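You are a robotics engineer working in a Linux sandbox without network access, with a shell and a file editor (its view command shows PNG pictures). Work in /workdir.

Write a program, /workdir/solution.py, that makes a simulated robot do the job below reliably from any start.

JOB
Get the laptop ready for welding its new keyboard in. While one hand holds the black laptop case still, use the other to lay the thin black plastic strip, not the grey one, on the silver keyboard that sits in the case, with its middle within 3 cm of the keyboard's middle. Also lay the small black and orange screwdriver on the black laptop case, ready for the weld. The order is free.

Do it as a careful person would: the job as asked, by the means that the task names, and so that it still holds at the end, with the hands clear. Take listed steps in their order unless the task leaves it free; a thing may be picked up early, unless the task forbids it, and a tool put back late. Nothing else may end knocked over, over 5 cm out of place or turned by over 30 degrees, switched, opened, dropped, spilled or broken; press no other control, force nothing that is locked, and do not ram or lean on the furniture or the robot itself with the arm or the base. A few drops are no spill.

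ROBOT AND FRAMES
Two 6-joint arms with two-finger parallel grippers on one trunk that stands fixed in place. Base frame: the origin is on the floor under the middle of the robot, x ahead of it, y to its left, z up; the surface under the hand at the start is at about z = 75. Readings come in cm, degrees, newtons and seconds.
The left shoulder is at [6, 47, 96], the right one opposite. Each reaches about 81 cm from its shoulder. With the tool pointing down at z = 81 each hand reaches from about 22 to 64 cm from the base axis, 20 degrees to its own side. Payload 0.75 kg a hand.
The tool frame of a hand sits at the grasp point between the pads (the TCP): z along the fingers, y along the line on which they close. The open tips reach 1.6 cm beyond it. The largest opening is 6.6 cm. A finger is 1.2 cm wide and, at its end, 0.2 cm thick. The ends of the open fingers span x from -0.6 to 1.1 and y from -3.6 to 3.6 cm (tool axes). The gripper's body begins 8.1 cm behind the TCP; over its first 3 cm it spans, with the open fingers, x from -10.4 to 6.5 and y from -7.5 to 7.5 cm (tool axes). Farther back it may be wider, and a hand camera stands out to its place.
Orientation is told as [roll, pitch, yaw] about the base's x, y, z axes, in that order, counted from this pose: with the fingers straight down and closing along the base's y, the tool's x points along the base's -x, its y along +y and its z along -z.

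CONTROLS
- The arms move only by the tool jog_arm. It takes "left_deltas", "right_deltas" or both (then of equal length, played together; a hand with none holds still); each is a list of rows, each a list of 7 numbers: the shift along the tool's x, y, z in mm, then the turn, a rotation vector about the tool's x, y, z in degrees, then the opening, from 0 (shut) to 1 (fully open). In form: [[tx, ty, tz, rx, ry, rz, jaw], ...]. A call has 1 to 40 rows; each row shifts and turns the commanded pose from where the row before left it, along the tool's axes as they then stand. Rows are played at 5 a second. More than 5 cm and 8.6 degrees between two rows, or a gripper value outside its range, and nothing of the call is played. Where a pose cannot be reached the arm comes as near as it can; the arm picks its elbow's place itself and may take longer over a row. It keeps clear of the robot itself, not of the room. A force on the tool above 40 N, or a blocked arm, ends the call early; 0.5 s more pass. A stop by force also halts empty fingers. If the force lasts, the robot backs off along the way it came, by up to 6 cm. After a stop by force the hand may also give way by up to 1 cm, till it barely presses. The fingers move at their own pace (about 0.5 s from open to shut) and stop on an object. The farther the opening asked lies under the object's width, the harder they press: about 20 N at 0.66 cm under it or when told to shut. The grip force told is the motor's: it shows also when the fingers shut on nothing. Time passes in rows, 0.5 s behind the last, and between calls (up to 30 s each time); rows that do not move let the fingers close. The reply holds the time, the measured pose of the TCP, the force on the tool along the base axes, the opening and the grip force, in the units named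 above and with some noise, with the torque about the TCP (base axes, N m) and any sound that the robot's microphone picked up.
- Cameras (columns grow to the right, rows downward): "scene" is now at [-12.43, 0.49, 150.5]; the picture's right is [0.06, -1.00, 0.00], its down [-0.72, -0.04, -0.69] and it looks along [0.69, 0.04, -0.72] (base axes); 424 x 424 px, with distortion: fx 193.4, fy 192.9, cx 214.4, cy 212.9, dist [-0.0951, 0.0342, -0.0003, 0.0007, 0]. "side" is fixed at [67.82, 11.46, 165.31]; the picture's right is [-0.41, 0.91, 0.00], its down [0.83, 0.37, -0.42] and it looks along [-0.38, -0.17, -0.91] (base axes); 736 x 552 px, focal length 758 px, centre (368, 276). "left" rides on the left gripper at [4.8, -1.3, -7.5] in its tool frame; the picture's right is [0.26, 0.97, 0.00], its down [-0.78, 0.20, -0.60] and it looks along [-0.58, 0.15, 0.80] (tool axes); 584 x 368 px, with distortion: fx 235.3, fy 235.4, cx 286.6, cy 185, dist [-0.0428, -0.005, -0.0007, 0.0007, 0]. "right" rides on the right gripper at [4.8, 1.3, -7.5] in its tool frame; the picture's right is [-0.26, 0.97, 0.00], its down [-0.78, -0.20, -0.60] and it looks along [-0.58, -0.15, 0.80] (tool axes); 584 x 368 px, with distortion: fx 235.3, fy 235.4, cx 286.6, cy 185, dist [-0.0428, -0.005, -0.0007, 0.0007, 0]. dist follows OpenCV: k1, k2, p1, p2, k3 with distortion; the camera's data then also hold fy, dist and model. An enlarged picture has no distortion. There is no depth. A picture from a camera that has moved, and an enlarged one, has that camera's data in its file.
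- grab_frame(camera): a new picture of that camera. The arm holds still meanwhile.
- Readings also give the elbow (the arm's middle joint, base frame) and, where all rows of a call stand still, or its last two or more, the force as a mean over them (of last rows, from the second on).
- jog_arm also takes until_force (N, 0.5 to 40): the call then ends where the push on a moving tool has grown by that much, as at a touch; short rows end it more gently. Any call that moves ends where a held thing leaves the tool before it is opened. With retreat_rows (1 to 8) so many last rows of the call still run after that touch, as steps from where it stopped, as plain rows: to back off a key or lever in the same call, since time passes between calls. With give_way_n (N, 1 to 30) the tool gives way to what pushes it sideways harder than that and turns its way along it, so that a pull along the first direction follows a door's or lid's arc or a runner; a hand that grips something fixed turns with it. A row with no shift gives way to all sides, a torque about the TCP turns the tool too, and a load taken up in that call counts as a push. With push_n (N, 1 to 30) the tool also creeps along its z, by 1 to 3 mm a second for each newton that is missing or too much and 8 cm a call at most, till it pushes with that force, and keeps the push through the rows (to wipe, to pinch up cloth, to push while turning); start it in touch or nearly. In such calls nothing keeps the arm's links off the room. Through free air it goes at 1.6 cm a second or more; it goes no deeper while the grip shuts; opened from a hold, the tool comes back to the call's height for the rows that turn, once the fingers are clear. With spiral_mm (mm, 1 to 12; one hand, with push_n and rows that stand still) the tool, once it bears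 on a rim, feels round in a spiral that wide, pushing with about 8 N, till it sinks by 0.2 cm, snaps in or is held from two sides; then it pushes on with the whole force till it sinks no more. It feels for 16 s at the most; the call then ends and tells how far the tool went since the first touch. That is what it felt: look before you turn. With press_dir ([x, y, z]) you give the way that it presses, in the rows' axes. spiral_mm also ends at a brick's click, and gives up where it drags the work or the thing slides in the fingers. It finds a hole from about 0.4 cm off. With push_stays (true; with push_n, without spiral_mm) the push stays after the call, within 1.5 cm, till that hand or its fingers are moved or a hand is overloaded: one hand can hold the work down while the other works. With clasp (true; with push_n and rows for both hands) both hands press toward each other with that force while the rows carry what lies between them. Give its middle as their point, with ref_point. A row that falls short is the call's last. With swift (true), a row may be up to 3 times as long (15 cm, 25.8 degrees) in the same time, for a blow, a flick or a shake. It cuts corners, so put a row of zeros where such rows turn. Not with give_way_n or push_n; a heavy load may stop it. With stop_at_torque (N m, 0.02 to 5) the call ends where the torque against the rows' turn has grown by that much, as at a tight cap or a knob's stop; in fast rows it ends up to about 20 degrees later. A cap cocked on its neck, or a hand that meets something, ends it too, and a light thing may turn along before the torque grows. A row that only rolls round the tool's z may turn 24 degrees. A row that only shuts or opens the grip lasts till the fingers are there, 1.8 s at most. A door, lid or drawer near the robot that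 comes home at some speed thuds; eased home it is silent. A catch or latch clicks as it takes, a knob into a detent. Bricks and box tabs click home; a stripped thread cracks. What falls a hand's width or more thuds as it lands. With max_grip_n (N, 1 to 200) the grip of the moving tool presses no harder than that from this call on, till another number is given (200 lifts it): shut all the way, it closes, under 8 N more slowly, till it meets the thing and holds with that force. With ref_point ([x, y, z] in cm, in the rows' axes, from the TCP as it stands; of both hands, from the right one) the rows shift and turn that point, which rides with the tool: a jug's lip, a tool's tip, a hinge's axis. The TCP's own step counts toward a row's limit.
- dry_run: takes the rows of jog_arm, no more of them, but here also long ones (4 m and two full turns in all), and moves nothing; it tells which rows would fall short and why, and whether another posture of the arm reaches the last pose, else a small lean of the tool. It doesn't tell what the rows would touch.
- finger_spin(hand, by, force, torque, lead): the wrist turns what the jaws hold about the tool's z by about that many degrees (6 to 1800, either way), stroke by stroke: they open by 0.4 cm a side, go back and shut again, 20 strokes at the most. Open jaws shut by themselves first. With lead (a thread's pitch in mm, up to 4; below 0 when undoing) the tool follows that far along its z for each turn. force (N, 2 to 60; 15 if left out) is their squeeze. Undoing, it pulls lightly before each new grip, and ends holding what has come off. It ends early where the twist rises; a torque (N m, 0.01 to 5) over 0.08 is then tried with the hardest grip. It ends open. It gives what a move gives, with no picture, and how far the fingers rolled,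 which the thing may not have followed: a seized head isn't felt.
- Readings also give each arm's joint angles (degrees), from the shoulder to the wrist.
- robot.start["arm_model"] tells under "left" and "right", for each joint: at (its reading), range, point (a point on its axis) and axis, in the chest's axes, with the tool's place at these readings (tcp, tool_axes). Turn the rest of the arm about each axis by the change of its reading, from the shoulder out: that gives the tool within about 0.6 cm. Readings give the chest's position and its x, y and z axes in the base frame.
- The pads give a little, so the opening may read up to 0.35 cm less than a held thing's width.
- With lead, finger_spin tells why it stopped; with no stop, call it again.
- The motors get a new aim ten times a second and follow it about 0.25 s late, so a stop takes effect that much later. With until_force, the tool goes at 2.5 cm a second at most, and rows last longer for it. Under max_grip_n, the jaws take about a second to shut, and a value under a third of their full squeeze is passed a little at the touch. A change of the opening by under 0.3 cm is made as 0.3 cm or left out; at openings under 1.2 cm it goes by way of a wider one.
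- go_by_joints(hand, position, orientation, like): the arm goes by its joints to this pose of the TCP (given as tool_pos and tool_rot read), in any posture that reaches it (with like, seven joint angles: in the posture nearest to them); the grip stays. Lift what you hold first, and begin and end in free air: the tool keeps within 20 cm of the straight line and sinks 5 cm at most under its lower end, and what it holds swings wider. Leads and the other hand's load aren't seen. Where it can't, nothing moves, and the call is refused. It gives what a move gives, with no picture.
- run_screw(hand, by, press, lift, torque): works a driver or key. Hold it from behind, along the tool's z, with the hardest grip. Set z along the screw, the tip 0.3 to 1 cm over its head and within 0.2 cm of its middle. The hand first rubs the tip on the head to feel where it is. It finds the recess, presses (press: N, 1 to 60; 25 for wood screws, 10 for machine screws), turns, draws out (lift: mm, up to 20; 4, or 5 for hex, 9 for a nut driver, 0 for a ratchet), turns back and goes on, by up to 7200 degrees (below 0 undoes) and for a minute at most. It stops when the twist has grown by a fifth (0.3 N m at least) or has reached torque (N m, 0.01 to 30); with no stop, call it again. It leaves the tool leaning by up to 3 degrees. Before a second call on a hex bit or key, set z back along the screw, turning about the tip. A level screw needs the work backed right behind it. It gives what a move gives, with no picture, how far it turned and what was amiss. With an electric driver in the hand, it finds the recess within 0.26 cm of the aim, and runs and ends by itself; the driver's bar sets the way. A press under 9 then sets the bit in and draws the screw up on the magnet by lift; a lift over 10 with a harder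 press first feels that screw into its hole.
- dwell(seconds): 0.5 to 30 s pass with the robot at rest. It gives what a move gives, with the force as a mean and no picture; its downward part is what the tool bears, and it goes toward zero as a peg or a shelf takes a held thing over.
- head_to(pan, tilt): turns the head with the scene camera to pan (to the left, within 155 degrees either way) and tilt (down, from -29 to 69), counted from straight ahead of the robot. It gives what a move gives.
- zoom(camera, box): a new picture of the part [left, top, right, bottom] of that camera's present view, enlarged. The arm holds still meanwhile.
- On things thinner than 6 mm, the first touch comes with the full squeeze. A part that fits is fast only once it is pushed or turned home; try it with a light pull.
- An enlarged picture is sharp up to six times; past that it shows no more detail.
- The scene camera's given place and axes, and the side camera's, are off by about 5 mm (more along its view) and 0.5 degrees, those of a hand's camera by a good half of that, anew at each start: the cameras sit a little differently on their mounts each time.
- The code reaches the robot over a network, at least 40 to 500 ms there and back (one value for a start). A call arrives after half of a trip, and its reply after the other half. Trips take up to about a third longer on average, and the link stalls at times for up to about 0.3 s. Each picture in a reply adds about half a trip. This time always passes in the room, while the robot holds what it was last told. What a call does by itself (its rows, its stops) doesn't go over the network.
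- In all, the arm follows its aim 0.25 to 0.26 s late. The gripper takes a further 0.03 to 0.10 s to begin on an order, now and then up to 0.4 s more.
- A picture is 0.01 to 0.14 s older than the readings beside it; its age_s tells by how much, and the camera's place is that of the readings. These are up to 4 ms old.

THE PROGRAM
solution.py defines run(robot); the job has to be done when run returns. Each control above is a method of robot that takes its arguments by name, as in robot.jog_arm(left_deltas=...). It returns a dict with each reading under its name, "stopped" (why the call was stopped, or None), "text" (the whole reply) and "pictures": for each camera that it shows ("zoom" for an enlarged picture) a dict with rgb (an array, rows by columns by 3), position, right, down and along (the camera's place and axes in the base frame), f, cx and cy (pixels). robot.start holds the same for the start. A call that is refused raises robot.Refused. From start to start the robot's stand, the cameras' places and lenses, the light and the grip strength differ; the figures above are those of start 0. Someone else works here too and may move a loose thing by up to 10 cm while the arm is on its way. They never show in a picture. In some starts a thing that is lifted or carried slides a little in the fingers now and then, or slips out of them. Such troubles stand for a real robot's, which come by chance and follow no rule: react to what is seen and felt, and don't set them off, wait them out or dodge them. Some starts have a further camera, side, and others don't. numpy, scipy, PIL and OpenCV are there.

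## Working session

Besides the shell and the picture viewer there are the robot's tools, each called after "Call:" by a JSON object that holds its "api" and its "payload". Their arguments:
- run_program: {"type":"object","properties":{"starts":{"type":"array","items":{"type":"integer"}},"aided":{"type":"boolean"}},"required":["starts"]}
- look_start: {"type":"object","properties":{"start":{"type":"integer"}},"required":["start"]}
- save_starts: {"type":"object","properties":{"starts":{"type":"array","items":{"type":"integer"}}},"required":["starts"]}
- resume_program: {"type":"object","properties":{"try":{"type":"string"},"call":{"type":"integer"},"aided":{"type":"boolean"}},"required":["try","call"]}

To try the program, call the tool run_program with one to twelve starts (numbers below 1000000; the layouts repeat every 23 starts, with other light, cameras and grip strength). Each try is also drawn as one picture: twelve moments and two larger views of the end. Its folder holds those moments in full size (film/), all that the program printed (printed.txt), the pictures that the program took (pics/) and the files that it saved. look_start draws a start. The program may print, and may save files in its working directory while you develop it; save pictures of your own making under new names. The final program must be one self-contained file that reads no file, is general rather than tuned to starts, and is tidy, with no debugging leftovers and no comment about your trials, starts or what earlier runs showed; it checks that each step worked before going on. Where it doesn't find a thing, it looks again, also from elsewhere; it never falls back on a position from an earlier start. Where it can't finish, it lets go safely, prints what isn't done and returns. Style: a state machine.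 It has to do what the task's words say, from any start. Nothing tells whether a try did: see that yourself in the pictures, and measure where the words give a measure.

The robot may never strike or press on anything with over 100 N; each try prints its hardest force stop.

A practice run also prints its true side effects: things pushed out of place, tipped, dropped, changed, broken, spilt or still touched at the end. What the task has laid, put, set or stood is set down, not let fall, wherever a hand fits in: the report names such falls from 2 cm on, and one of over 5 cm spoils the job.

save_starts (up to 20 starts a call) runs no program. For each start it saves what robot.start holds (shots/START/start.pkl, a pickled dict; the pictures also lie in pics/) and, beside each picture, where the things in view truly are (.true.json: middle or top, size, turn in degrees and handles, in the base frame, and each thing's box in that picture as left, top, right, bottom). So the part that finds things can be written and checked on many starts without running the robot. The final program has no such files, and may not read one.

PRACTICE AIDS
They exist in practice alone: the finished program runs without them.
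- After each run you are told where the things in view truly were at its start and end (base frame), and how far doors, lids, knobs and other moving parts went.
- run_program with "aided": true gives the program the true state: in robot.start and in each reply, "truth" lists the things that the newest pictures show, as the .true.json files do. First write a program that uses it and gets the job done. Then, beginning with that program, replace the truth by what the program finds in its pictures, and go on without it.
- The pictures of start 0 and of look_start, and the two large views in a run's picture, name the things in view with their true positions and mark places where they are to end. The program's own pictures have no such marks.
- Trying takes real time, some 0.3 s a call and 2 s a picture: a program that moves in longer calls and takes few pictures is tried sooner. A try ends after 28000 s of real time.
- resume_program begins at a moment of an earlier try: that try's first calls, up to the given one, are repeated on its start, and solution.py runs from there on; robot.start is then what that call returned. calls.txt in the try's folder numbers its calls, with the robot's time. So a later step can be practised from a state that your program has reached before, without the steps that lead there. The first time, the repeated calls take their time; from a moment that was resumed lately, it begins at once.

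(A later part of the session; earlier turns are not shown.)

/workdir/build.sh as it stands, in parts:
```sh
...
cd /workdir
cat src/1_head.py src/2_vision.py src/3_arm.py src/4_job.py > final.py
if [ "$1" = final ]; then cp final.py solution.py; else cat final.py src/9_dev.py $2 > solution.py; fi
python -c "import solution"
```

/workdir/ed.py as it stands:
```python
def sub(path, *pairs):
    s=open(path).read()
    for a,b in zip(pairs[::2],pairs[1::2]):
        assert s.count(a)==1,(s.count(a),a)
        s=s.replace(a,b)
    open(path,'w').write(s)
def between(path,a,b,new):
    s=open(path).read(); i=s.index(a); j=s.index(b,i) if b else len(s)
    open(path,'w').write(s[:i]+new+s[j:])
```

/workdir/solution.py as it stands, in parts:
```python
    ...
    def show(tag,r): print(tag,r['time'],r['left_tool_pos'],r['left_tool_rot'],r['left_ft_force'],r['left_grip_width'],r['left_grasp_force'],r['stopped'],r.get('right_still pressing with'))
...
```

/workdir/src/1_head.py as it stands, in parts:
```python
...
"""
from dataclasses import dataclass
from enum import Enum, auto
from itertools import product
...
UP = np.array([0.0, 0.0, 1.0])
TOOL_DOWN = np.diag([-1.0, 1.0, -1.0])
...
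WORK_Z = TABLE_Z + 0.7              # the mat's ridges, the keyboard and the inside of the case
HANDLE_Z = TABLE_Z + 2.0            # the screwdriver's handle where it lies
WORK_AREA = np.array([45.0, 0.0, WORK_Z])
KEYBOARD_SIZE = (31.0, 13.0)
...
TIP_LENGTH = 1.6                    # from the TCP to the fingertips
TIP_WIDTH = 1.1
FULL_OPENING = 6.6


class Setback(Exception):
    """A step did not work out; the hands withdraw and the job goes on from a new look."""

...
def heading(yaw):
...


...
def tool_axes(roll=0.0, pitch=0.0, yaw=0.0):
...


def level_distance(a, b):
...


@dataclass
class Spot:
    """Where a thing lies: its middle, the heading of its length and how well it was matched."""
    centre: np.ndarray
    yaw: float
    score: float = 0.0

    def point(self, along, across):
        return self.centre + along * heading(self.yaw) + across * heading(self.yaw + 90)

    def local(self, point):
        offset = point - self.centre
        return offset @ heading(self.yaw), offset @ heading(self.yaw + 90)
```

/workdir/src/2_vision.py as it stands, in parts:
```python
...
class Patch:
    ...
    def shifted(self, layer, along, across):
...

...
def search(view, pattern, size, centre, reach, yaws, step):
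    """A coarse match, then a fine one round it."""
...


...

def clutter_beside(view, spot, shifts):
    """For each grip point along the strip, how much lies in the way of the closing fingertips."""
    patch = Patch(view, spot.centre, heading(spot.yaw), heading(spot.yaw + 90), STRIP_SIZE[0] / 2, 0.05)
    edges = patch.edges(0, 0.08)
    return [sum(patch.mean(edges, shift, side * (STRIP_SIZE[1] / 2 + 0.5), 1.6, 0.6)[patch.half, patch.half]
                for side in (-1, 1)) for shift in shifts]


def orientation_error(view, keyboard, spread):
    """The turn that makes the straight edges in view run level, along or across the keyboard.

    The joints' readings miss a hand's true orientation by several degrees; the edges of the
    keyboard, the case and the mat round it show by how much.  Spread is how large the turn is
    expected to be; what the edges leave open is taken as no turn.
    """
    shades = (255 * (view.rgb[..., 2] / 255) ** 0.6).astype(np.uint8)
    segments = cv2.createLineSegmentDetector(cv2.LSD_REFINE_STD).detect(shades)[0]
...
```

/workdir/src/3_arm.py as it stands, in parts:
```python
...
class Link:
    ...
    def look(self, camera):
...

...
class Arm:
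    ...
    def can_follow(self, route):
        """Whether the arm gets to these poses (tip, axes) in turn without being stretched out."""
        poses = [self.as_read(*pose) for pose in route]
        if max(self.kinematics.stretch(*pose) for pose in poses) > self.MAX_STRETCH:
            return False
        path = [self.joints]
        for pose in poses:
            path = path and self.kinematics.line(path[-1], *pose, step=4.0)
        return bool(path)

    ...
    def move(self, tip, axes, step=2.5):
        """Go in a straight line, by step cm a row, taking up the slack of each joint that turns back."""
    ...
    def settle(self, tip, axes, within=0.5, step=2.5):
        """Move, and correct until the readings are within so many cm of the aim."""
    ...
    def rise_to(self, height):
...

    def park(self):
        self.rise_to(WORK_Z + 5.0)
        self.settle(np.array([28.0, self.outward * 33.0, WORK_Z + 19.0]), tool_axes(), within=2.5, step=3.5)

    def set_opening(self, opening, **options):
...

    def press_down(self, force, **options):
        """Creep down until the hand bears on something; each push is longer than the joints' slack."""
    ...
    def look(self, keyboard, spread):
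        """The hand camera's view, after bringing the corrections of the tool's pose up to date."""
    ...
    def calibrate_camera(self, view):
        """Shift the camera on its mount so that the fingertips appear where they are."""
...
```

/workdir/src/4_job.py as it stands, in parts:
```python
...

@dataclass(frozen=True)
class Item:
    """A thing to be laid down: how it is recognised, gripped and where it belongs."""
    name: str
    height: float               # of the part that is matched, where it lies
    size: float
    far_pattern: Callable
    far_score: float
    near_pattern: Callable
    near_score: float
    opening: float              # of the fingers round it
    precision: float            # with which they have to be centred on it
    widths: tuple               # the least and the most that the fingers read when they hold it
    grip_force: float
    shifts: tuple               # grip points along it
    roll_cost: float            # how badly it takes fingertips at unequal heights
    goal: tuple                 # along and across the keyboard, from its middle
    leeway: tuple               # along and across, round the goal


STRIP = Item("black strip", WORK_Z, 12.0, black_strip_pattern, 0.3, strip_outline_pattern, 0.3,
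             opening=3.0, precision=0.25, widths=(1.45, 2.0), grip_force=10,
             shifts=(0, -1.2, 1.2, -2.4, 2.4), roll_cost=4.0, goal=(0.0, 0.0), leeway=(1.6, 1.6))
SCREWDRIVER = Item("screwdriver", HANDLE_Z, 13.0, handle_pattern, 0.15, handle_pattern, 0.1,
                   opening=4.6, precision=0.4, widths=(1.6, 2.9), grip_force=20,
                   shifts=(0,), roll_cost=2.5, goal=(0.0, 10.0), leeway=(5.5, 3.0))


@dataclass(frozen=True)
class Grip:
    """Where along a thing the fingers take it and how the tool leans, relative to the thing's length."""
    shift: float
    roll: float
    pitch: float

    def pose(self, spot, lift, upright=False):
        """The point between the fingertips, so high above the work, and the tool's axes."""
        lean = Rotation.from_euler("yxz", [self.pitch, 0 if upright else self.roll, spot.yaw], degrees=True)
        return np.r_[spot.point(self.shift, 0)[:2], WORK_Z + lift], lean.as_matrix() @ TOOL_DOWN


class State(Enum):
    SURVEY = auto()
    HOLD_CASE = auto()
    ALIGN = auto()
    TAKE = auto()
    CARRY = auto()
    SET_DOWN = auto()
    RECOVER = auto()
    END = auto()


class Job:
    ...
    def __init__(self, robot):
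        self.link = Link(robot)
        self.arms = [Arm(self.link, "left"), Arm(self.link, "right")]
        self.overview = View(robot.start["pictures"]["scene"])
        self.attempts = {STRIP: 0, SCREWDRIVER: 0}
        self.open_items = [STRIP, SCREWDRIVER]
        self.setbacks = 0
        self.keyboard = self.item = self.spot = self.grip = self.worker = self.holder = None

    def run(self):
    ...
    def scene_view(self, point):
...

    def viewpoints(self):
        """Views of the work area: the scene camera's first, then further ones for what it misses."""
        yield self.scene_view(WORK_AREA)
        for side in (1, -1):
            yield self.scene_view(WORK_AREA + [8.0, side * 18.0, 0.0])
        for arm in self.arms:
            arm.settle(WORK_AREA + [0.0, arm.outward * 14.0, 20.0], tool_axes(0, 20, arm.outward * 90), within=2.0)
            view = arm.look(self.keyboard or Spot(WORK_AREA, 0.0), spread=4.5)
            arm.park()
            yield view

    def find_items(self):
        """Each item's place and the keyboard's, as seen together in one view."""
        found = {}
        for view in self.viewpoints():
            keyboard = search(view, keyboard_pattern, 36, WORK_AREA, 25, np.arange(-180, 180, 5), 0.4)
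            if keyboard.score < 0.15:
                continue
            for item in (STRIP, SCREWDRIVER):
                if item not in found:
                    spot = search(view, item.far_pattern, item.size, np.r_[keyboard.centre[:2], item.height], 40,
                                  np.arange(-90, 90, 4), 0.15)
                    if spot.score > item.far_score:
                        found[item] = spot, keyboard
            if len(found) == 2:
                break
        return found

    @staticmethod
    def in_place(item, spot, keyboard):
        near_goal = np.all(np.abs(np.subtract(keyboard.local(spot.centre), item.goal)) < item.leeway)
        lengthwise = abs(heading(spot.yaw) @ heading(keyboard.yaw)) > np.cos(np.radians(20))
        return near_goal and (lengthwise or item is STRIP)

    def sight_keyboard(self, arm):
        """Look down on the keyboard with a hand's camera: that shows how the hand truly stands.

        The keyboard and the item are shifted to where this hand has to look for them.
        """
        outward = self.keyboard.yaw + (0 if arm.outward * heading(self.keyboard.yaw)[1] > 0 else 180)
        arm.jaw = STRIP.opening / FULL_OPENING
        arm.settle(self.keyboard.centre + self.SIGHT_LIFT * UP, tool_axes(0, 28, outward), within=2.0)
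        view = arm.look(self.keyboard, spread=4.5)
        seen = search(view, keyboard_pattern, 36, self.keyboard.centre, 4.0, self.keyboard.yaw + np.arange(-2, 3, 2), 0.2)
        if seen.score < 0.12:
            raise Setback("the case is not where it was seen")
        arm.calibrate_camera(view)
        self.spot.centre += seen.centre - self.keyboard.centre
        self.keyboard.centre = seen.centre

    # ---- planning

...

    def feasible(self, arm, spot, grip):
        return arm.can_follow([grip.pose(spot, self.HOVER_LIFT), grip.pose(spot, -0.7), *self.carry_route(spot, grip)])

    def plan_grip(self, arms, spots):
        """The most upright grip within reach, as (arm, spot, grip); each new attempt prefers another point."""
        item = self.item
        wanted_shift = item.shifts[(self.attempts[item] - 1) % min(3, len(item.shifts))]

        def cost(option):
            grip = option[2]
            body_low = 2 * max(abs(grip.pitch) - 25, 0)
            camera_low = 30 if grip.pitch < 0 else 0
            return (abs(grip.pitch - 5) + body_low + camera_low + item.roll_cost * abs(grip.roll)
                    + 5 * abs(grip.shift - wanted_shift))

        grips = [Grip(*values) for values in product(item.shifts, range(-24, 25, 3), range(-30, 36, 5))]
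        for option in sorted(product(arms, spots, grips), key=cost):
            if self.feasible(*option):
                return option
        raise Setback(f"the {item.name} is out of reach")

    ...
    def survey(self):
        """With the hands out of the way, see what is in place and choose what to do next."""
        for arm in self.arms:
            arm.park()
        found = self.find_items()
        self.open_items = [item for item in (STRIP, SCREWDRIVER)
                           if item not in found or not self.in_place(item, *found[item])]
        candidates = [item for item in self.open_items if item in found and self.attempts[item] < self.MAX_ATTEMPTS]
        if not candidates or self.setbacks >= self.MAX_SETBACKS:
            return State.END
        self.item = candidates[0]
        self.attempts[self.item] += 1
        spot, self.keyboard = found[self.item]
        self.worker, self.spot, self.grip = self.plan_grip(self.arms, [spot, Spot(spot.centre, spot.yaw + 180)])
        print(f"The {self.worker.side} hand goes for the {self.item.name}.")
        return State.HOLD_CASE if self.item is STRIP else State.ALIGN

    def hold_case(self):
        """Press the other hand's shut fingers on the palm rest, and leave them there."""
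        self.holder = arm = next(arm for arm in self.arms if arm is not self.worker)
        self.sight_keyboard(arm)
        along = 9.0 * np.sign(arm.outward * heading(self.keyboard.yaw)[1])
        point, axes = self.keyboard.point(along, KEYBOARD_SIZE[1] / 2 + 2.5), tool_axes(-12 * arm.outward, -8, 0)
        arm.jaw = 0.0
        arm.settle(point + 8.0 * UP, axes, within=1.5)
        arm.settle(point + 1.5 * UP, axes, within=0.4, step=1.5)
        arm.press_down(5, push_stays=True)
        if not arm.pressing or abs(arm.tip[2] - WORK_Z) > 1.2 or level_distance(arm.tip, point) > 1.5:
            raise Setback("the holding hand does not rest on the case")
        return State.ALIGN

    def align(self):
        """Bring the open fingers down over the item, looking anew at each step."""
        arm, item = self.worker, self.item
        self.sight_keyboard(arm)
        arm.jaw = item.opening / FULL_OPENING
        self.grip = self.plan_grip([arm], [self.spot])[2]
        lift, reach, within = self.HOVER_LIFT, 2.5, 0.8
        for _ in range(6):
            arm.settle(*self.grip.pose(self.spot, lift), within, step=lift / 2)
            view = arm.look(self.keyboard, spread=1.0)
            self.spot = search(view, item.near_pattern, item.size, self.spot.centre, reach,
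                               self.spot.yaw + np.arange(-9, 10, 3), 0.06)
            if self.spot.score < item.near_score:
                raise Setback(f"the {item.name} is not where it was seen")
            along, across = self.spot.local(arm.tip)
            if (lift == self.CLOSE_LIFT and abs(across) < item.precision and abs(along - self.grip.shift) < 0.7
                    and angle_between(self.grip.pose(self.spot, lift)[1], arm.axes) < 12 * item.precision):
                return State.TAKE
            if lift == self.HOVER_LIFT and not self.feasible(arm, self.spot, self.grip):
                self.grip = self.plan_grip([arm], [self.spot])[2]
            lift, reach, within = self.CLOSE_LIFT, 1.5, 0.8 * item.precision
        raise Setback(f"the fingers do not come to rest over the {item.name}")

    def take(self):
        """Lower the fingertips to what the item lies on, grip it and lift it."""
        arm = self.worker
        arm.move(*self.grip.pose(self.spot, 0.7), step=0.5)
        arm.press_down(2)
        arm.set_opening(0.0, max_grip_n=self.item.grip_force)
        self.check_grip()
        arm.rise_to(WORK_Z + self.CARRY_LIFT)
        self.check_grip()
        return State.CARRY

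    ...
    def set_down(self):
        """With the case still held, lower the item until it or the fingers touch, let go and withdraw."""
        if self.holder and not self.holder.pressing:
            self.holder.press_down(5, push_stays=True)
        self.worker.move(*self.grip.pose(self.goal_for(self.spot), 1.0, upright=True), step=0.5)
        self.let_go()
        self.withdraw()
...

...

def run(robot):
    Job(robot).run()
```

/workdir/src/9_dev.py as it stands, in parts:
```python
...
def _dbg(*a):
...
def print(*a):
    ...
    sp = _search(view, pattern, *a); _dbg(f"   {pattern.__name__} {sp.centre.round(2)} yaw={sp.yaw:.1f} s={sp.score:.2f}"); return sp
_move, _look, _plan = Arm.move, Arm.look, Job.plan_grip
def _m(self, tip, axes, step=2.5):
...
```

```bash
cd /workdir && python - <<'E'
from ed import *
between('src/2_vision.py','def clutter_beside','def orientation_error','')
sub('src/1_head.py','from dataclasses import dataclass\n','from dataclasses import dataclass, replace\n',
'FULL_OPENING = 6.6\n','''FULL_OPENING = 6.6
# Points on the gripper's body, in the tool's axes, and the corner (x, z) of the robot's own platform.
HAND_OUTLINE = np.array(list(product((-10.4, -5.0, 0.0, 6.5), (-7.5, 0.0, 7.5), (-8.1, -11.1))))
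PLATFORM_CORNER = np.array([18.3, 83.8])
''')
sub('src/3_arm.py','''without being stretched out."""
''','''clear of the platform and not stretched out."""
        for tip, axes in route:
            outline = tip + (HAND_OUTLINE - [0, 0, TIP_LENGTH]) @ axes.T
            if np.all(outline[:, ::2] < PLATFORM_CORNER, axis=1).any():
                return False
''','in turn clear','in turn, clear')
J='src/4_job.py'
between(J,'@dataclass(frozen=True)\nclass Item','class State','''@dataclass(frozen=True)
class Item:
    """A thing to be laid down: how it is recognised, how it is gripped and where it belongs."""
    name: str
    height: float               # of the part that is matched, where it lies
    size: float                 # of the patterns
    far_pattern: Callable       # for the scene camera, with the least score that counts
    far_score: float
    near_pattern: Callable      # for a hand camera right above it, likewise
    near_score: float
    opening: float              # of the fingers round it
    precision: float            # with which they have to be centred on it
    widths: tuple               # the least and the most that they read when they hold it
    grip_force: float
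    shifts: tuple               # grip points along it, best first
    best_pitch: float
    roll_cost: float            # how badly it takes fingertips at unequal heights
    goal_across: float          # from the keyboard's middle towards the palm rest
    goal_lean: float            # of the hand, away from the palm rest, as it sets it down
    zone: tuple                 # where it counts as laid: ranges along and across the keyboard


STRIP = Item(name="black strip", height=WORK_Z, size=12.0,
             far_pattern=black_strip_pattern, far_score=0.3, near_pattern=strip_outline_pattern, near_score=0.3,
             opening=3.0, precision=0.25, widths=(1.45, 2.0), grip_force=12, shifts=(0, -1.2, 1.2, -2.4, 2.4),
             best_pitch=20, roll_cost=4.0, goal_across=0.0, goal_lean=0.0, zone=((-1.7, 1.7), (-1.7, 1.7)))
SCREWDRIVER = Item(name="screwdriver", height=HANDLE_Z, size=13.0,
                   far_pattern=handle_pattern, far_score=0.15, near_pattern=handle_pattern, near_score=0.1,
                   opening=4.6, precision=0.4, widths=(1.6, 2.9), grip_force=20, shifts=(0,),
                   best_pitch=5, roll_cost=2.5, goal_across=10.0, goal_lean=10.0, zone=((-5.5, 5.5), (7.5, 14.5)))
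ITEMS = (STRIP, SCREWDRIVER)


@dataclass(frozen=True)
class Grip:
    """Where along a thing the fingers take it, and how the hand leans across it and along it."""
    shift: float
    roll: float
    pitch: float

    def pose(self, spot, lift):
        """The point between the fingertips, so high above the work, and the tool's axes."""
        lean = Rotation.from_euler("yxz", [self.pitch, self.roll, spot.yaw], degrees=True)
        return np.r_[spot.point(self.shift, 0)[:2], WORK_Z + lift], lean.as_matrix() @ TOOL_DOWN


''')
between(J,'        self.attempts = {STRIP','    def run','''        self.attempts = dict.fromkeys(ITEMS, 0)
        self.setbacks = 0
        self.open_items = list(ITEMS)
        self.laid_with_case_held = False
        self.survey_view = self.keyboard = self.item = self.spot = self.grip = self.worker = self.holder = None

''')
between(J,'    def find_items','    def feasible','''    def find_items(self):
        """For each item that is found: its place, the keyboard's place and the view that shows both."""
        found = {}
        for view in self.viewpoints():
            keyboard = search(view, keyboard_pattern, 36, WORK_AREA, 25, np.arange(-180, 180, 5), 0.4)
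            if keyboard.score < 0.25:
                continue
            for item in set(ITEMS) - set(found):
                spot = search(view, item.far_pattern, item.size, np.r_[keyboard.centre[:2], item.height], 40,
                              np.arange(-90, 90, 4), 0.15)
                if spot.score > item.far_score:
                    found[item] = Finding(spot, keyboard, view)
            if len(found) == len(ITEMS):
                break
        return found

    def is_done(self, item, finding):
        if not all(low < at < high for at, (low, high) in zip(finding.on_keyboard, item.zone)):
            return False
        if item is STRIP:
            return self.laid_with_case_held
        return abs(heading(finding.spot.yaw) @ heading(finding.keyboard.yaw)) > np.cos(np.radians(20))

    def sight_case(self, arm):
        """Look down on the case with a hand's camera: that shows how the hand truly stands.

        The keyboard and the item are shifted to where this hand has to look for them.
        """
        outward = self.keyboard.yaw + (0 if arm.outward * heading(self.keyboard.yaw)[1] > 0 else 180)
        arm.jaw = STRIP.opening / FULL_OPENING
        arm.settle(self.keyboard.centre + self.SIGHT_LIFT * UP, tool_axes(0, 28, outward), within=2.0)
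        view = arm.look(self.keyboard, spread=4.5)
        shift, agreement = case_shift(self.finding.view, view, self.finding.keyboard, 4.0)
        if agreement < 0.1:
            raise Setback("the case is not where it was seen")
        arm.calibrate_camera(view)
        self.keyboard, self.spot = self.finding.keyboard.shifted(shift), self.finding.spot.shifted(shift)

    # ---- planning

    def goal_pose(self, spot, grip, lift):
        """The hand above the item's goal, where it is to lie lengthwise, turned the shorter way."""
        turn = (self.keyboard.yaw - spot.yaw + 90) % 180 - 90
        goal = Spot(self.keyboard.point(0, self.item.goal_across), spot.yaw + turn)
        roll = self.item.goal_lean * np.sign(heading(goal.yaw) @ heading(self.keyboard.yaw))
        return replace(grip, roll=roll).pose(goal, lift)

    def carry_route(self, spot, grip):
        """A low way to the goal, in across the keyboard's middle and so clear of the flat lead at its end."""
        route = [self.goal_pose(spot, grip, self.CARRY_LIFT)]
        if self.keyboard.local(spot.centre)[1] < -KEYBOARD_SIZE[1]:
            entry = Spot(self.keyboard.point(0, -0.65 * KEYBOARD_SIZE[1]), spot.yaw)
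            route.insert(0, grip.pose(entry, self.CARRY_LIFT))
        return route

''')
between(J,'    def feasible','    def plan_grip','''    def feasible(self, arm, spot, grip):
        return arm.can_follow([grip.pose(spot, self.HOVER_LIFT), grip.pose(spot, -0.7),
                               *self.carry_route(spot, grip), self.goal_pose(spot, grip, 0.0)])

''')
between(J,'        found = self.find_items()','    def align','''        found = self.find_items()
        self.open_items = [item for item in ITEMS if item not in found or not self.is_done(item, found[item])]
        candidates = [item for item in self.open_items if item in found and self.attempts[item] < self.MAX_ATTEMPTS]
        if not candidates or self.setbacks >= self.MAX_SETBACKS:
            return State.END
        in_the_way = SCREWDRIVER in candidates and abs(found[SCREWDRIVER].on_keyboard[1]) < KEYBOARD_SIZE[1] / 2 + 1
        self.item = SCREWDRIVER if in_the_way else candidates[0]
        self.attempts[self.item] += 1
        self.finding = found[self.item]
        self.keyboard, spot = self.finding.keyboard, self.finding.spot
        self.worker, self.finding.spot, _ = self.plan_grip(self.arms, [spot, Spot(spot.centre, spot.yaw + 180)])
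        print(f"The {self.worker.side} hand goes for the {self.item.name}.")
        return State.HOLD_CASE if self.item is STRIP else State.ALIGN

    def hold_case(self):
        """Press the other hand's shut fingers on the palm rest, and leave them there."""
        self.holder = arm = next(arm for arm in self.arms if arm is not self.worker)
        self.sight_case(arm)
        outward = 9.0 if SCREWDRIVER in self.open_items else 13.0
        point = self.keyboard.point(outward * np.sign(arm.outward * heading(self.keyboard.yaw)[1]),
                                    KEYBOARD_SIZE[1] / 2 + 2.5)
        axes = tool_axes(-12 * arm.outward, 0, 0)
        if not arm.can_follow([(point, axes)]):
            raise Setback("the palm rest is out of reach")
        arm.jaw = 0.0
        arm.settle(point + 8.0 * UP, axes, within=1.5)
        arm.settle(point + 1.5 * UP, axes, within=0.4, step=1.5)
        arm.press_down(5, push_stays=True)
        if not arm.pressing or abs(arm.tip[2] - WORK_Z) > 1.2 or level_distance(arm.tip, point) > 1.5:
            raise Setback("the holding hand does not rest on the case")
        shift, agreement = case_shift(self.first_view, self.scene_view(WORK_AREA), self.finding.keyboard, 4.0)
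        if agreement < 0.4 or np.linalg.norm(shift) > 1.0:
            raise Setback("the case has moved")
        return State.ALIGN

''')
between(J,'        self.worker.move(*self.grip.pose(self.goal_for','def run(robot)','''        self.worker.move(*self.goal_pose(self.spot, self.grip, 1.0), step=0.5)
        self.let_go()
        self.withdraw()
        return State.SURVEY

    def let_go(self):
        """Open the working hand, after lowering it to a touch if it holds anything."""
        if self.worker.opening > 0.15:
            self.worker.press_down(2)
        if self.item is STRIP:
            self.laid_with_case_held = self.holder.pressing
        self.worker.set_opening(self.item.opening)

    def withdraw(self):
        for arm in filter(None, (self.worker, self.holder)):
            arm.park()
        self.worker = self.holder = None

    def recover(self):
        """Set down whatever the fingers hold, where they are, and withdraw."""
        try:
            if self.worker and self.worker.jaw == 0.0:
                self.let_go()
            self.withdraw()
        except Setback:
            if self.holder:
                self.holder.rise_to(WORK_Z + 5.0)       # a blocked holding hand stops the other one too
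            raise
        return State.SURVEY


''')
sub(J,'self.sight_keyboard(arm)','self.sight_case(arm)',
'self.survey_view = self.keyboard','self.first_view = self.finding = None\n        self.keyboard',
'''        yield self.scene_view(WORK_AREA)
''','''        self.first_view = self.scene_view(WORK_AREA)
        yield self.first_view
''',
'abs(grip.pitch - 5)','abs(grip.pitch - item.best_pitch)','The most upright grip within reach','The best grip within reach',
'max_grip_n=self.item.grip_force)','max_grip_n=self.item.grip_force, give_way_n=1)',
'''"""Lower the fingertips to what the item lies on, grip it and lift it."""''','''"""Lower the fingertips to what the item lies on, grip it and lift it.

        The hand gives way as it shuts, so that a finger caught on a ridge of the mat does no harm.
        """''',
'class State(Enum)','''@dataclass
class Finding:
    """An item and the keyboard, as one view shows them."""
    spot: Spot
    keyboard: Spot
    view: View

    @property
    def on_keyboard(self):
        return self.keyboard.local(self.spot.centre)


class State(Enum)''')
sub('src/1_head.py','    def local(self','''    def shifted(self, shift):
        return replace(self, centre=self.centre + shift)

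    def local(self''')
sub('src/3_arm.py','''        self.rise_to(WORK_Z + 5.0)
        self.settle''','''        self.rise_to(WORK_Z + 8.0)
        self.jaw = 1.0
        self.settle''')
sub('src/9_dev.py','_move, _look,','''_cs = case_shift
def case_shift(*a):
    r = _cs(*a); _dbg(f"   case_shift {r[0].round(2)} {r[1]:.2f}"); return r
_move, _look,''')
E
./build.sh dev
```

```text
(no output)
```

Call:
{"api": "run_program", "payload": {"starts": [7,2,4]}}

```text
start 7: the program ran to its end; ended at 434 s after 183 calls; force stops 0; side effects: none; picture: runs/012_start7/film.png
truly, at the start (base frame, cm): black plastic strip middle [47.2, 11.8, 75.7], turned -106.0 degrees; laptop top case middle [32.1, 9.0, 75.6], turned -90.0 degrees; new laptop keyboard middle [35.2, 9.3, 75.6], turned -90.0 degrees; small screwdriver middle [56.1, -4.5, 76.7], turned 84.0 degrees; keyboard flat lead end middle [37.0, -3.6, 78.3], turned to -0.0 degrees (shut -25.0, open 150.0); keyboard flat lead middle [31.7, -5.4, 77.8], turned to -0.1 degrees (shut -25.0, open 150.0); pliers middle [29.9, -17.2, 75.8], turned -178.0 degrees; silicone repair mat middle [40.7, 8.3, 75.4], turned -90.0 degrees; steel pry tool middle [45.4, 5.6, 75.4], turned -92.0 degrees; green soldering iron middle [31.1, 35.0, 76.3], turned -72.0 degrees; tweezers arm middle [52.0, 0.4, 76.1], turned to -0.0 degrees (shut 0.0, open 3.0); second parts box lid middle [53.0, 21.6, 75.9], turned to -0.0 degrees (shut 0.0, open 186.0); steel tweezers middle [52.0, -0.1, 75.6], turned -94.0 degrees; steel bracket middle [43.5, 34.2, 75.1], turned -90.0 degrees; first parts box lid middle [53.0, 26.1, 75.9], turned to -0.0 degrees (shut 0.0, open 186.0); grey plastic strip middle [53.2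, 10.8, 75.6], turned -97.0 degrees
truly, at the end (base frame, cm): black plastic strip middle [44.0, 11.3, 76.0], turned -103.0 degrees; laptop top case middle [32.1, 9.2, 75.6], turned -91.0 degrees; new laptop keyboard middle [35.2, 9.4, 75.6], turned -91.0 degrees; small screwdriver middle [56.1, -4.4, 76.7], turned 84.0 degrees; green soldering iron middle [31.1, 35.0, 76.3], turned -72.0 degrees; thermometer switch middle [36.2, -45.3, 78.1], turned to -12.0 degrees (shut -12.0, open 12.0); tip thermometer middle [41.0, -43.0, 76.6], turned -90.0 degrees; pliers middle [29.9, -17.2, 75.8], turned -178.0 degrees; steel bracket middle [43.5, 34.2, 75.1], turned -90.0 degrees; big flat screwdriver middle [26.7, -56.4, 76.2], turned -90.0 degrees; old laptop keyboard middle [46.0, -28.1, 75.3], turned 2.0 degrees; small wooden brush middle [51.0, -28.0, 75.9], turned -165.0 degrees; first parts box lid middle [53.2, 26.2, 75.9], turned to -0.0 degrees (shut 0.0, open 186.0); keyboard flat lead middle [31.9, -5.2, 77.3], turned to -9.2 degrees (shut -25.0, open 150.0); sponge middle [55.0, -41.0, 76.6]; second parts box lid middle [53.1, 21.7, 75.9], turned to -0.0 degrees (shut 0.0, open 186.0)
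truly, parts that move: keyboard flat lead end turns from -25 (shut) to 150 (open) degrees: -0 at the start, -2.4 to -0 on the way, -2.4 at the end; keyboard flat lead turns from -25 (shut) to 150 (open) degrees: -0.1 at the start, -9.2 to -0.1 on the way, -9.2 at the end; tweezers arm turns from 0 (shut) to 3 (open) degrees: -0 at the start, -0 to -0 on the way, -0 at the end; second parts box lid turns from 0 (shut) to 186 (open) degrees: -0 at the start, -0 to -0 on the way, -0 at the end; first parts box lid turns from 0 (shut) to 186 (open) degrees: -0 at the start, -0 to -0 on the way, -0 at the end; thermometer switch turns from -12 (shut) to 12 (open) degrees: -12 at the start, -12 to -12 on the way, -12 at the end; third parts box lid turns from 0 (shut) to 186 (open) degrees: 185.8 at the start, 185.8 to 185.8 on the way, 185.8 at the end
The left hand goes for the black strip.
CARRY: jog_arm was stopped: stopped in row 5 (left hand): the held thing left the tool; the commanded pose is now the measured one
The left hand goes for the black strip.
ALIGN: the black strip is out of reach
The left hand goes for the black strip.
TAKE: the fingers, 2.29 cm apart, do not hold the black strip
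The left hand goes for the black strip.
TAKE: the fingers, 2.23 cm apart, do not hold the black strip
The left hand goes for the black strip.
TAKE: the fingers, 0.26 cm apart, do not hold the black strip
The left hand goes for the black strip.
TAKE: the fingers, 2.15 cm apart, do not hold the black strip
The left hand goes for the black strip.
TAKE: the fingers, 2.29 cm apart, do not hold the black strip
SURVEY: the screwdriver is out of reach
SURVEY: the screwdriver is out of reach
SURVEY: the screwdriver is out of reach
SURVEY: the screwdriver is out of reach
SURVEY: the screwdriver is out of reach
SURVEY: the screwdriver is out of reach
SURVEY: the screwdriver is out of reach
Not done: the black strip is not seen in its place.
Not done: the screwdriver is not seen in its place.

start 2: the program ran to its end; ended at 538 s after 218 calls; force stops 0; side effects: none; picture: runs/012_start2/film.png
truly, at the start (base frame, cm): black plastic strip middle [47.2, 6.8, 75.7], turned -106.0 degrees; laptop top case middle [32.1, 4.0, 75.6], turned -90.0 degrees; new laptop keyboard middle [35.2, 4.3, 75.6], turned -90.0 degrees; small screwdriver middle [56.1, -9.5, 76.7], turned 84.0 degrees; keyboard flat lead end middle [37.0, -8.6, 78.3], turned to -0.0 degrees (shut -25.0, open 150.0); keyboard flat lead middle [31.7, -10.4, 77.8], turned to -0.1 degrees (shut -25.0, open 150.0); pliers middle [29.9, -22.2, 75.8], turned -178.0 degrees; green soldering iron middle [31.1, 30.0, 76.3], turned -72.0 degrees; steel pry tool middle [45.4, 0.6, 75.4], turned -92.0 degrees; silicone repair mat middle [40.7, 3.3, 75.4], turned -90.0 degrees; tweezers arm middle [52.0, -4.6, 76.1], turned to -0.0 degrees (shut 0.0, open 3.0); steel tweezers middle [52.0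, -5.1, 75.6], turned -94.0 degrees; steel bracket middle [43.5, 29.2, 75.1], turned -90.0 degrees; second parts box lid middle [53.0, 16.6, 75.9], turned to -0.0 degrees (shut 0.0, open 186.0); first parts box lid middle [53.0, 21.1, 75.9], turned to -0.0 degrees (shut 0.0, open 186.0); grey plastic strip middle [53.2, 5.8, 75.6], turned -97.0 degrees
truly, at the end (base frame, cm): black plastic strip middle [36.3, 3.1, 75.9], turned -92.0 degrees; laptop top case middle [33.2, 3.9, 75.6], turned -93.0 degrees; new laptop keyboard middle [36.3, 4.0, 75.6], turned -93.0 degrees; small screwdriver middle [25.8, 9.4, 76.4], turned 87.0 degrees; green soldering iron middle [31.1, 30.0, 76.3], turned -72.0 degrees; pliers middle [29.9, -22.2, 75.8], turned -178.0 degrees; thermometer switch middle [36.2, -50.3, 78.1], turned to -12.0 degrees (shut -12.0, open 12.0); steel bracket middle [43.5, 29.2, 75.1], turned -90.0 degrees; old laptop keyboard middle [46.0, -33.1, 75.3], turned 2.0 degrees; tip thermometer middle [41.0, -48.0, 76.6], turned -90.0 degrees; keyboard flat lead middle [32.3, -10.5, 77.3], turned to -10.8 degrees (shut -25.0, open 150.0); small wooden brush middle [51.0, -33.0, 75.9], turned -165.0 degrees; keyboard flat lead end middle [37.6, -9.0, 76.7], turned to -2.7 degrees (shut -25.0, open 150.0); big flat screwdriver middle [26.7, -61.4, 76.2], turned -90.0 degrees; first parts box lid middle [53.3, 21.2, 75.9], turned to -0.0 degrees (shut 0.0, open 186.0); sponge middle [55.0, -46.0, 76.6]
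truly, parts that move: keyboard flat lead end turns from -25 (shut) to 150 (open) degrees: -0 at the start, -2.7 to -0 on the way, -2.7 at the end; keyboard flat lead turns from -25 (shut) to 150 (open) degrees: -0.1 at the start, -10.8 to -0.1 on the way, -10.8 at the end; tweezers arm turns from 0 (shut) to 3 (open) degrees: -0 at the start, -0 to -0 on the way, -0 at the end; second parts box lid turns from 0 (shut) to 186 (open) degrees: -0 at the start, -0 to -0 on the way, -0 at the end; first parts box lid turns from 0 (shut) to 186 (open) degrees: -0 at the start, -0 to -0 on the way, -0 at the end; thermometer switch turns from -12 (shut) to 12 (open) degrees: -12 at the start, -12 to -12 on the way, -12 at the end; third parts box lid turns from 0 (shut) to 186 (open) degrees: 185.6 at the start, 185.6 to 185.8 on the way, 185.8 at the end
The left hand goes for the black strip.
The left hand goes for the black strip.
TAKE: the fingers, 0.28 cm apart, do not hold the black strip
The left hand goes for the black strip.
TAKE: the fingers, 2.16 cm apart, do not hold the black strip
The left hand goes for the black strip.
TAKE: the fingers, 0.28 cm apart, do not hold the black strip
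The left hand goes for the black strip.
TAKE: the fingers, 0.28 cm apart, do not hold the black strip
The left hand goes for the black strip.
TAKE: the fingers, 2.12 cm apart, do not hold the black strip
The right hand goes for the screwdriver.
The left hand goes for the black strip.
TAKE: the fingers, 0.28 cm apart, do not hold the black strip
Done: the strip lies on the keyboard and the screwdriver on the case.

start 4: the program ran to its end; ended at 142 s after 55 calls; force stops 0; side effects: none; picture: runs/012_start4/film.png
truly, at the start (base frame, cm): black plastic strip middle [47.2, 11.8, 75.7], turned -106.0 degrees; laptop top case middle [32.1, 9.0, 75.6], turned -90.0 degrees; new laptop keyboard middle [35.2, 9.3, 75.6], turned -90.0 degrees; small screwdriver middle [56.1, -4.5, 76.7], turned 84.0 degrees; keyboard flat lead middle [31.7, -5.4, 77.8], turned to -0.1 degrees (shut -25.0, open 150.0); keyboard flat lead end middle [37.0, -3.6, 78.3], turned to -0.0 degrees (shut -25.0, open 150.0); pliers middle [29.9, -17.2, 75.8], turned -178.0 degrees; steel bracket middle [43.5, 34.2, 75.1], turned -90.0 degrees; first parts box lid middle [53.0, 26.1, 75.9], turned to -0.0 degrees (shut 0.0, open 186.0); second parts box lid middle [53.0, 21.6, 75.9], turned to -0.0 degrees (shut 0.0, open 186.0); steel pry tool middle [45.4, 5.6, 75.4], turned -92.0 degrees; green soldering iron middle [31.1, 35.0, 76.3], turned -72.0 degrees; silicone repair mat middle [40.7, 8.3, 75.4], turned -90.0 degrees; tweezers arm middle [52.0, 0.4, 76.1], turned to -0.0 degrees (shut 0.0, open 3.0); soldering iron stand middle [58.0, 36.1, 79.7], turned -117.0 degrees; steel tweezers middle [52.0, -0.1, 75.6], turned -94.0 degrees
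truly, at the end (base frame, cm): black plastic strip middle [34.8, 8.9, 75.9], turned -91.0 degrees; laptop top case middle [32.2, 9.2, 75.6], turned -90.0 degrees; new laptop keyboard middle [35.3, 9.5, 75.6], turned -90.0 degrees; small screwdriver middle [25.0, 13.3, 76.5], turned 90.0 degrees; green soldering iron middle [31.1, 35.0, 76.3], turned -72.0 degrees; thermometer switch middle [36.2, -45.3, 78.1], turned to -12.0 degrees (shut -12.0, open 12.0); tip thermometer middle [41.0, -43.0, 76.6], turned -90.0 degrees; pliers middle [29.9, -17.2, 75.8], turned -178.0 degrees; steel bracket middle [43.5, 34.2, 75.1], turned -90.0 degrees; old laptop keyboard middle [46.0, -28.1, 75.3], turned 2.0 degrees; big flat screwdriver middle [26.7, -56.4, 76.2], turned -90.0 degrees; small wooden brush middle [51.0, -28.0, 75.9], turned -165.0 degrees; first parts box lid middle [53.1, 26.2, 75.9], turned to -0.0 degrees (shut 0.0, open 186.0); keyboard flat lead middle [31.9, -5.1, 77.6], turned to -3.5 degrees (shut -25.0, open 150.0); sponge middle [55.0, -41.0, 76.6]; second parts box lid middle [53.1, 21.7, 75.9], turned to -0.0 degrees (shut 0.0, open 186.0)
truly, parts that move: keyboard flat lead turns from -25 (shut) to 150 (open) degrees: -0.1 at the start, -3.5 to -0.1 on the way, -3.5 at the end; keyboard flat lead end turns from -25 (shut) to 150 (open) degrees: -0 at the start, -0.9 to -0 on the way, -0.9 at the end; first parts box lid turns from 0 (shut) to 186 (open) degrees: -0 at the start, -0 to -0 on the way, -0 at the end; second parts box lid turns from 0 (shut) to 186 (open) degrees: -0 at the start, -0 to -0 on the way, -0 at the end; tweezers arm turns from 0 (shut) to 3 (open) degrees: -0 at the start, -0 to -0 on the way, -0 at the end; thermometer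 switch turns from -12 (shut) to 12 (open) degrees: -12 at the start, -12 to -12 on the way, -12 at the end; third parts box lid turns from 0 (shut) to 186 (open) degrees: 185.8 at the start, 185.8 to 185.8 on the way, 185.8 at the end
The left hand goes for the black strip.
The right hand goes for the screwdriver.
Done: the strip lies on the keyboard and the screwdriver on the case.
```

```bash
cd /workdir && cat > show.sh <<'E'
#!/bin/bash
# compact view: show.sh run [from] [to]
grep -v -e '^      aim' -e 'move<_m<settle' -e 'E=\[' -e keyboard_pattern -e grab_frame -e ' zoom ' runs/$1/out.txt | sed -e 's/<<module>//; s/{.*}//; s/ t=[0-9.]*//; s/_pattern//' | cut -c1-170 | sed -n "${2:-1},${3:-200}p"
E
chmod +x show.sh; ./show.sh 012_start2 1 75; ./show.sh 012_start7 14 62
```

```text
   black_strip [49.26  6.94 75.7 ] yaw=72.0 s=0.80
   handle [ 58.5  -13.97  77.  ] yaw=-92.0 s=0.42
   plan left 72 Grip(shift=0, roll=0, pitch=20)
>> The left hand goes for the black strip.
   case_shift [-1.7 -0.4  0. ] 0.16
#9 press_down<hold_case r n=8 p=[26.0, -5.23, 76.78] r=[10.3, 0.1, 1.2] F=[-1.4, -0.4, 14.0] w=0.0  
#10 press_down<hold_case r n=8 p=[26.0, -5.23, 76.77] r=[10.4, 0.1, 1.1] F=[1.4, 3.4, 11.4] w=0.0  
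   case_shift [0. 0. 0.] 0.70
   case_shift [-2.  -0.4  0. ] 0.34
   plan left 72 Grip(shift=0, roll=0, pitch=20)
   strip_outline [47.06  6.84 75.7 ] yaw=73.5 s=0.62
   strip_outline [47.    6.83 75.7 ] yaw=73.5 s=0.59
#18 move<_m<take l n=2 p=[47.12, 7.46, 77.8] r=[-0.9, 18.7, 71.8] F=[0.8, -0.5, 5.7] w=3.0  
#19 press_down<take l n=18 p=[47.12, 7.43, 76.99] r=[-1.0, 18.8, 71.8] F=[-4.1, 6.0, 8.5] w=2.96  
#20 press_down<take l n=18 p=[47.12, 7.42, 76.99] r=[-1.0, 18.8, 71.8] F=[-4.2, 5.3, 8.1] w=2.96  
#21 set_opening<take l n=3 p=[47.18, 7.36, 76.98] r=[-1.2, 19.1, 71.4] F=[10.9, -6.8, 8.5] w=1.68  
#24 move<_m<set_down l n=4 p=[34.59, 4.16, 78.79] r=[-2.0, 20.0, 87.7] F=[-11.3, 11.7, 5.2] w=1.68  
#25 press_down<let_go<set_down l n=18 p=[34.79, 3.92, 77.41] r=[-2.2, 20.5, 87.8] F=[-10.4, 12.5, 9.5] w=1.68  
#26 press_down<let_go<set_down l n=18 p=[34.86, 3.85, 77.39] r=[-2.4, 20.6, 87.8] F=[-8.1, 10.0, 8.5] w=1.68  
#27 set_opening<let_go<set_down l n=3 p=[35.1, 3.86, 77.41] r=[-2.6, 20.8, 87.8] F=[-6.0, 9.5, 8.7] w=3.0  
   black_strip [41.75 21.08 75.7 ] yaw=-3.0 s=0.59
   handle [ 58.5  -13.93  77.  ] yaw=-92.0 s=0.44
   plan left -3 Grip(shift=-1.2, roll=0, pitch=20)
>> The left hand goes for the black strip.
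   case_shift [-1.7 -0.7  0. ] 0.16
#39 press_down<hold_case r n=8 p=[26.13, -5.37, 76.79] r=[9.9, -0.4, 1.5] F=[0.0, -0.4, 14.3] w=0.0  
#40 press_down<hold_case r n=8 p=[26.13, -5.36, 76.78] r=[10.0, -0.4, 1.5] F=[1.4, 1.8, 13.6] w=0.0  
   case_shift [0. 0. 0.] 0.71
   case_shift [-2.  -0.1  0. ] 0.23
   plan left -3 Grip(shift=-1.2, roll=0, pitch=20)
   strip_outline [39.18 20.68 75.7 ] yaw=0.0 s=0.52
   strip_outline [39.15 20.65 75.7 ] yaw=0.0 s=0.49
#48 move<_m<take l n=3 p=[38.52, 20.55, 77.74] r=[1.0, 18.4, -1.5] F=[4.7, -1.3, 6.2] w=3.0  
#49 press_down<take l n=18 p=[38.47, 20.56, 77.18] r=[1.1, 18.4, -1.4] F=[2.6, -0.1, 9.0] w=2.96  
#50 press_down<take l n=18 p=[38.47, 20.57, 77.18] r=[1.1, 18.4, -1.4] F=[2.7, 0.9, 7.9] w=2.96  
#51 set_opening<take l n=3 p=[38.57, 21.41, 77.08] r=[2.4, 18.7, -1.4] F=[-4.6, 9.4, 7.3] w=0.28  
>> TAKE: the fingers, 0.28 cm apart, do not hold the black strip
#52 press_down<let_go<recover l n=18 p=[38.58, 21.39, 77.08] r=[2.4, 18.7, -1.4] F=[-4.2, 10.2, 9.8] w=0.28  
#53 set_opening<let_go<recover l n=3 p=[38.58, 21.3, 77.03] r=[2.1, 18.7, -1.5] F=[3.6, 4.1, 7.0] w=2.88  
   black_strip [41.88 20.96 75.7 ] yaw=-3.0 s=0.60
   handle [ 58.48 -13.9   77.  ] yaw=-92.0 s=0.43
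   plan left -3 Grip(shift=1.2, roll=0, pitch=10)
>> The left hand goes for the black strip.
   case_shift [-1.7 -0.6  0. ] 0.16
#64 press_down<hold_case r n=8 p=[26.03, -5.46, 76.79] r=[9.9, -0.2, 0.6] F=[0.3, -0.2, 13.6] w=0.0  
#65 press_down<hold_case r n=8 p=[26.03, -5.45, 76.79] r=[9.9, -0.2, 0.6] F=[0.3, -0.2, 12.4] w=0.0  
   case_shift [0. 0. 0.] 0.71
   case_shift [-2.1  0.   0. ] 0.23
   plan left -3 Grip(shift=1.2, roll=0, pitch=15)
   strip_outline [39.3  20.51 75.7 ] yaw=0.0 s=0.49
   strip_outline [39.87 20.48 75.7 ] yaw=0.0 s=0.41
#74 move<_m<take l n=3 p=[41.63, 20.41, 78.05] r=[0.9, 13.4, -2.2] F=[-14.7, 9.8, 3.8] w=2.96  
#75 press_down<take l n=18 p=[41.8, 20.34, 76.98] r=[0.8, 13.3, -2.4] F=[-8.8, 5.5, 8.9] w=2.96  
#76 press_down<take l n=18 p=[41.84, 20.31, 76.97] r=[0.7, 13.3, -2.4] F=[-6.7, 5.1, 10.4] w=2.92  
#77 set_opening<take l n=3 p=[41.85, 20.44, 76.97] r=[0.5, 13.3, -2.5] F=[6.0, -2.0, 8.7] w=2.16  
>> TAKE: the fingers, 2.16 cm apart, do not hold the black strip
#78 press_down<let_go<recover l n=18 p=[41.86, 20.45, 76.97] r=[0.4, 13.2, -2.5] F=[3.8, -0.7, 9.8] w=2.16  
#79 set_opening<let_go<recover l n=3 p=[41.9, 20.4, 76.97] r=[0.2, 13.1, -2.3] F=[-3.5, 3.1, 5.8] w=3.04  
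   black_strip [41.96 20.95 75.7 ] yaw=-3.0 s=0.62
   handle [ 58.55 -13.9   77.  ] yaw=-92.0 s=0.42
   plan left -3 Grip(shift=0, roll=0, pitch=15)
>> The left hand goes for the black strip.
   case_shift [-1.8 -0.7  0. ] 0.15
#89 press_down<hold_case r n=8 p=[26.05, -5.41, 76.78] r=[9.5, -0.1, 0.5] F=[1.5, 3.8, 10.9] w=0.0  
#90 press_down<hold_case r n=8 p=[26.05, -5.4, 76.77] r=[9.6, -0.1, 0.4] F=[1.3, 2.1, 12.3] w=0.0  
   case_shift [0. 0. 0.] 0.69
   case_shift [-2.1  0.   0. ] 0.23
   plan left -3 Grip(shift=0, roll=0, pitch=20)
   strip_outline [38.96 20.53 75.7 ] yaw=0.0 s=0.49
   strip_outline [39.47 20.53 75.7 ] yaw=0.0 s=0.45
#99 move<_m<take l n=2 p=[40.06, 20.48, 78.05] r=[0.6, 18.1, -1.9] F=[-15.3, 9.8, 4.6] w=3.0  
#100 press_down<take l n=18 p=[40.22, 20.39, 77.17] r=[0.3, 17.9, -2.2] F=[-10.4, 5.0, 8.2] w=2.96  
#101 press_down<take l n=18 p=[40.27, 20.36, 77.16] r=[0.2, 17.9, -2.2] F=[-7.2, 5.0, 9.5] w=2.96  
#102 set_opening<take l n=3 p=[40.77, 21.22, 77.11] r=[0.8, 17.6, -2.1] F=[-0.4, 7.1, 7.1] w=0.28  
>> TAKE: the fingers, 0.28 cm apart, do not hold the black strip
#23 press_down<take l n=18 p=[47.77, 12.18, 77.05] r=[-1.5, 19.6, 69.8] F=[-16.0, 10.9, 7.9] w=3.02  
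#24 press_down<take l n=18 p=[47.81, 12.15, 77.04] r=[-1.6, 19.6, 69.8] F=[-8.8, 7.6, 8.6] w=3.07  
#25 set_opening<take l n=3 p=[47.77, 12.03, 77.06] r=[-1.5, 19.8, 69.9] F=[-13.8, 9.7, 4.6] w=1.68  
>> CARRY: jog_arm was stopped: stopped in row 5 (left hand): the held thing left the tool; the commanded pose is now the measured one
#28 set_opening<let_go<recover l n=3 p=[40.44, 10.99, 79.29] r=[-0.1, 18.9, 78.7] F=[2.2, -1.1, -0.8] w=2.99  
   black_strip [61.94  1.37 75.7 ] yaw=-81.0 s=0.46
   handle [53.89 -8.19 77.  ] yaw=88.0 s=0.35
   plan left 99 Grip(shift=2.4, roll=-21, pitch=35)
>> The left hand goes for the black strip.
   case_shift [ 1.4 -0.4  0. ] 0.19
#39 press_down<hold_case r n=8 p=[25.82, -0.16, 77.14] r=[12.0, -0.6, -1.9] F=[-0.6, -2.5, 13.1] w=0.0  
#40 press_down<hold_case r n=8 p=[25.82, -0.15, 77.13] r=[12.1, -0.6, -1.9] F=[0.5, 0.4, 10.5] w=0.0  
   case_shift [0. 0. 0.] 0.70
   case_shift [1.7 0.  0. ] 0.24
>> ALIGN: the black strip is out of reach
   black_strip [38.35 25.7  75.7 ] yaw=-5.0 s=0.49
   handle [53.89 -8.19 77.  ] yaw=88.0 s=0.35
   plan left -5 Grip(shift=1.2, roll=0, pitch=20)
>> The left hand goes for the black strip.
   case_shift [ 1.4 -0.3  0. ] 0.19
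#52 press_down<hold_case r n=8 p=[25.7, -0.0, 77.14] r=[12.0, -0.5, -1.8] F=[-0.3, -1.2, 12.9] w=0.0  
#53 press_down<hold_case r n=8 p=[25.7, 0.1, 77.11] r=[12.3, -0.4, -1.9] F=[1.4, 2.1, 12.1] w=0.0  
   case_shift [0. 0. 0.] 0.69
   case_shift [1.6 0.1 0. ] 0.24
   plan left -5 Grip(shift=1.2, roll=0, pitch=20)
   strip_outline [39.38 25.85 75.7 ] yaw=-0.5 s=0.49
   strip_outline [39.69 25.93 75.7 ] yaw=-0.5 s=0.39
#62 move<_m<take l n=2 p=[41.48, 25.77, 78.06] r=[0.2, 19.5, -3.9] F=[-14.0, 7.6, 3.0] w=3.02  
#63 press_down<take l n=18 p=[41.47, 25.77, 77.12] r=[0.1, 19.7, -4.2] F=[-11.4, 6.7, 7.3] w=2.99  
#64 press_down<take l n=18 p=[41.5, 25.76, 77.11] r=[0.1, 19.7, -4.2] F=[-3.8, 2.1, 8.7] w=2.99  
#65 set_opening<take l n=3 p=[41.59, 25.87, 77.12] r=[-0.1, 19.7, -3.7] F=[-5.9, 3.5, 7.5] w=2.29  
>> TAKE: the fingers, 2.29 cm apart, do not hold the black strip
#66 press_down<let_go<recover l n=18 p=[41.6, 25.87, 77.12] r=[-0.1, 19.7, -3.7] F=[-5.0, 3.2, 9.5] w=2.29  
#67 set_opening<let_go<recover l n=3 p=[41.63, 25.91, 77.12] r=[0.0, 19.7, -3.8] F=[-5.2, 4.6, 9.2] w=2.96  
   black_strip [38.32 25.75 75.7 ] yaw=-5.0 s=0.48
   handle [53.95 -8.22 77.  ] yaw=-92.0 s=0.35
   plan left -5 Grip(shift=0, roll=0, pitch=20)
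>> The left hand goes for the black strip.
   case_shift [ 1.4 -0.3  0. ] 0.20
#77 press_down<hold_case r n=8 p=[25.7, -0.11, 77.13] r=[12.1, -0.4, -1.9] F=[1.4, 1.6, 11.5] w=0.0  
#78 press_down<hold_case r n=8 p=[25.71, -0.1, 77.12] r=[12.2, -0.4, -1.9] F=[2.1, 1.6, 11.8] w=0.0  
   case_shift [0. 0. 0.] 0.69
   case_shift [1.7 0.1 0. ] 0.23
   plan left -5 Grip(shift=0, roll=0, pitch=20)
   strip_outline [39.36 25.9  75.7 ] yaw=-0.5 s=0.50
   strip_outline [39.33 25.99 75.7 ] yaw=0.2 s=0.47
#90 move<_m<take l n=2 p=[39.8, 25.84, 78.19] r=[0.0, 19.4, -3.4] F=[0.8, -0.8, 5.4] w=2.99  
#91 press_down<take l n=18 p=[39.74, 25.84, 77.38] r=[-0.1, 19.6, -3.3] F=[-3.4, 3.0, 8.7] w=2.99  
#92 press_down<take l n=18 p=[39.74, 25.85, 77.37] r=[-0.1, 19.6, -3.3] F=[0.4, -0.1, 8.6] w=2.99  
```

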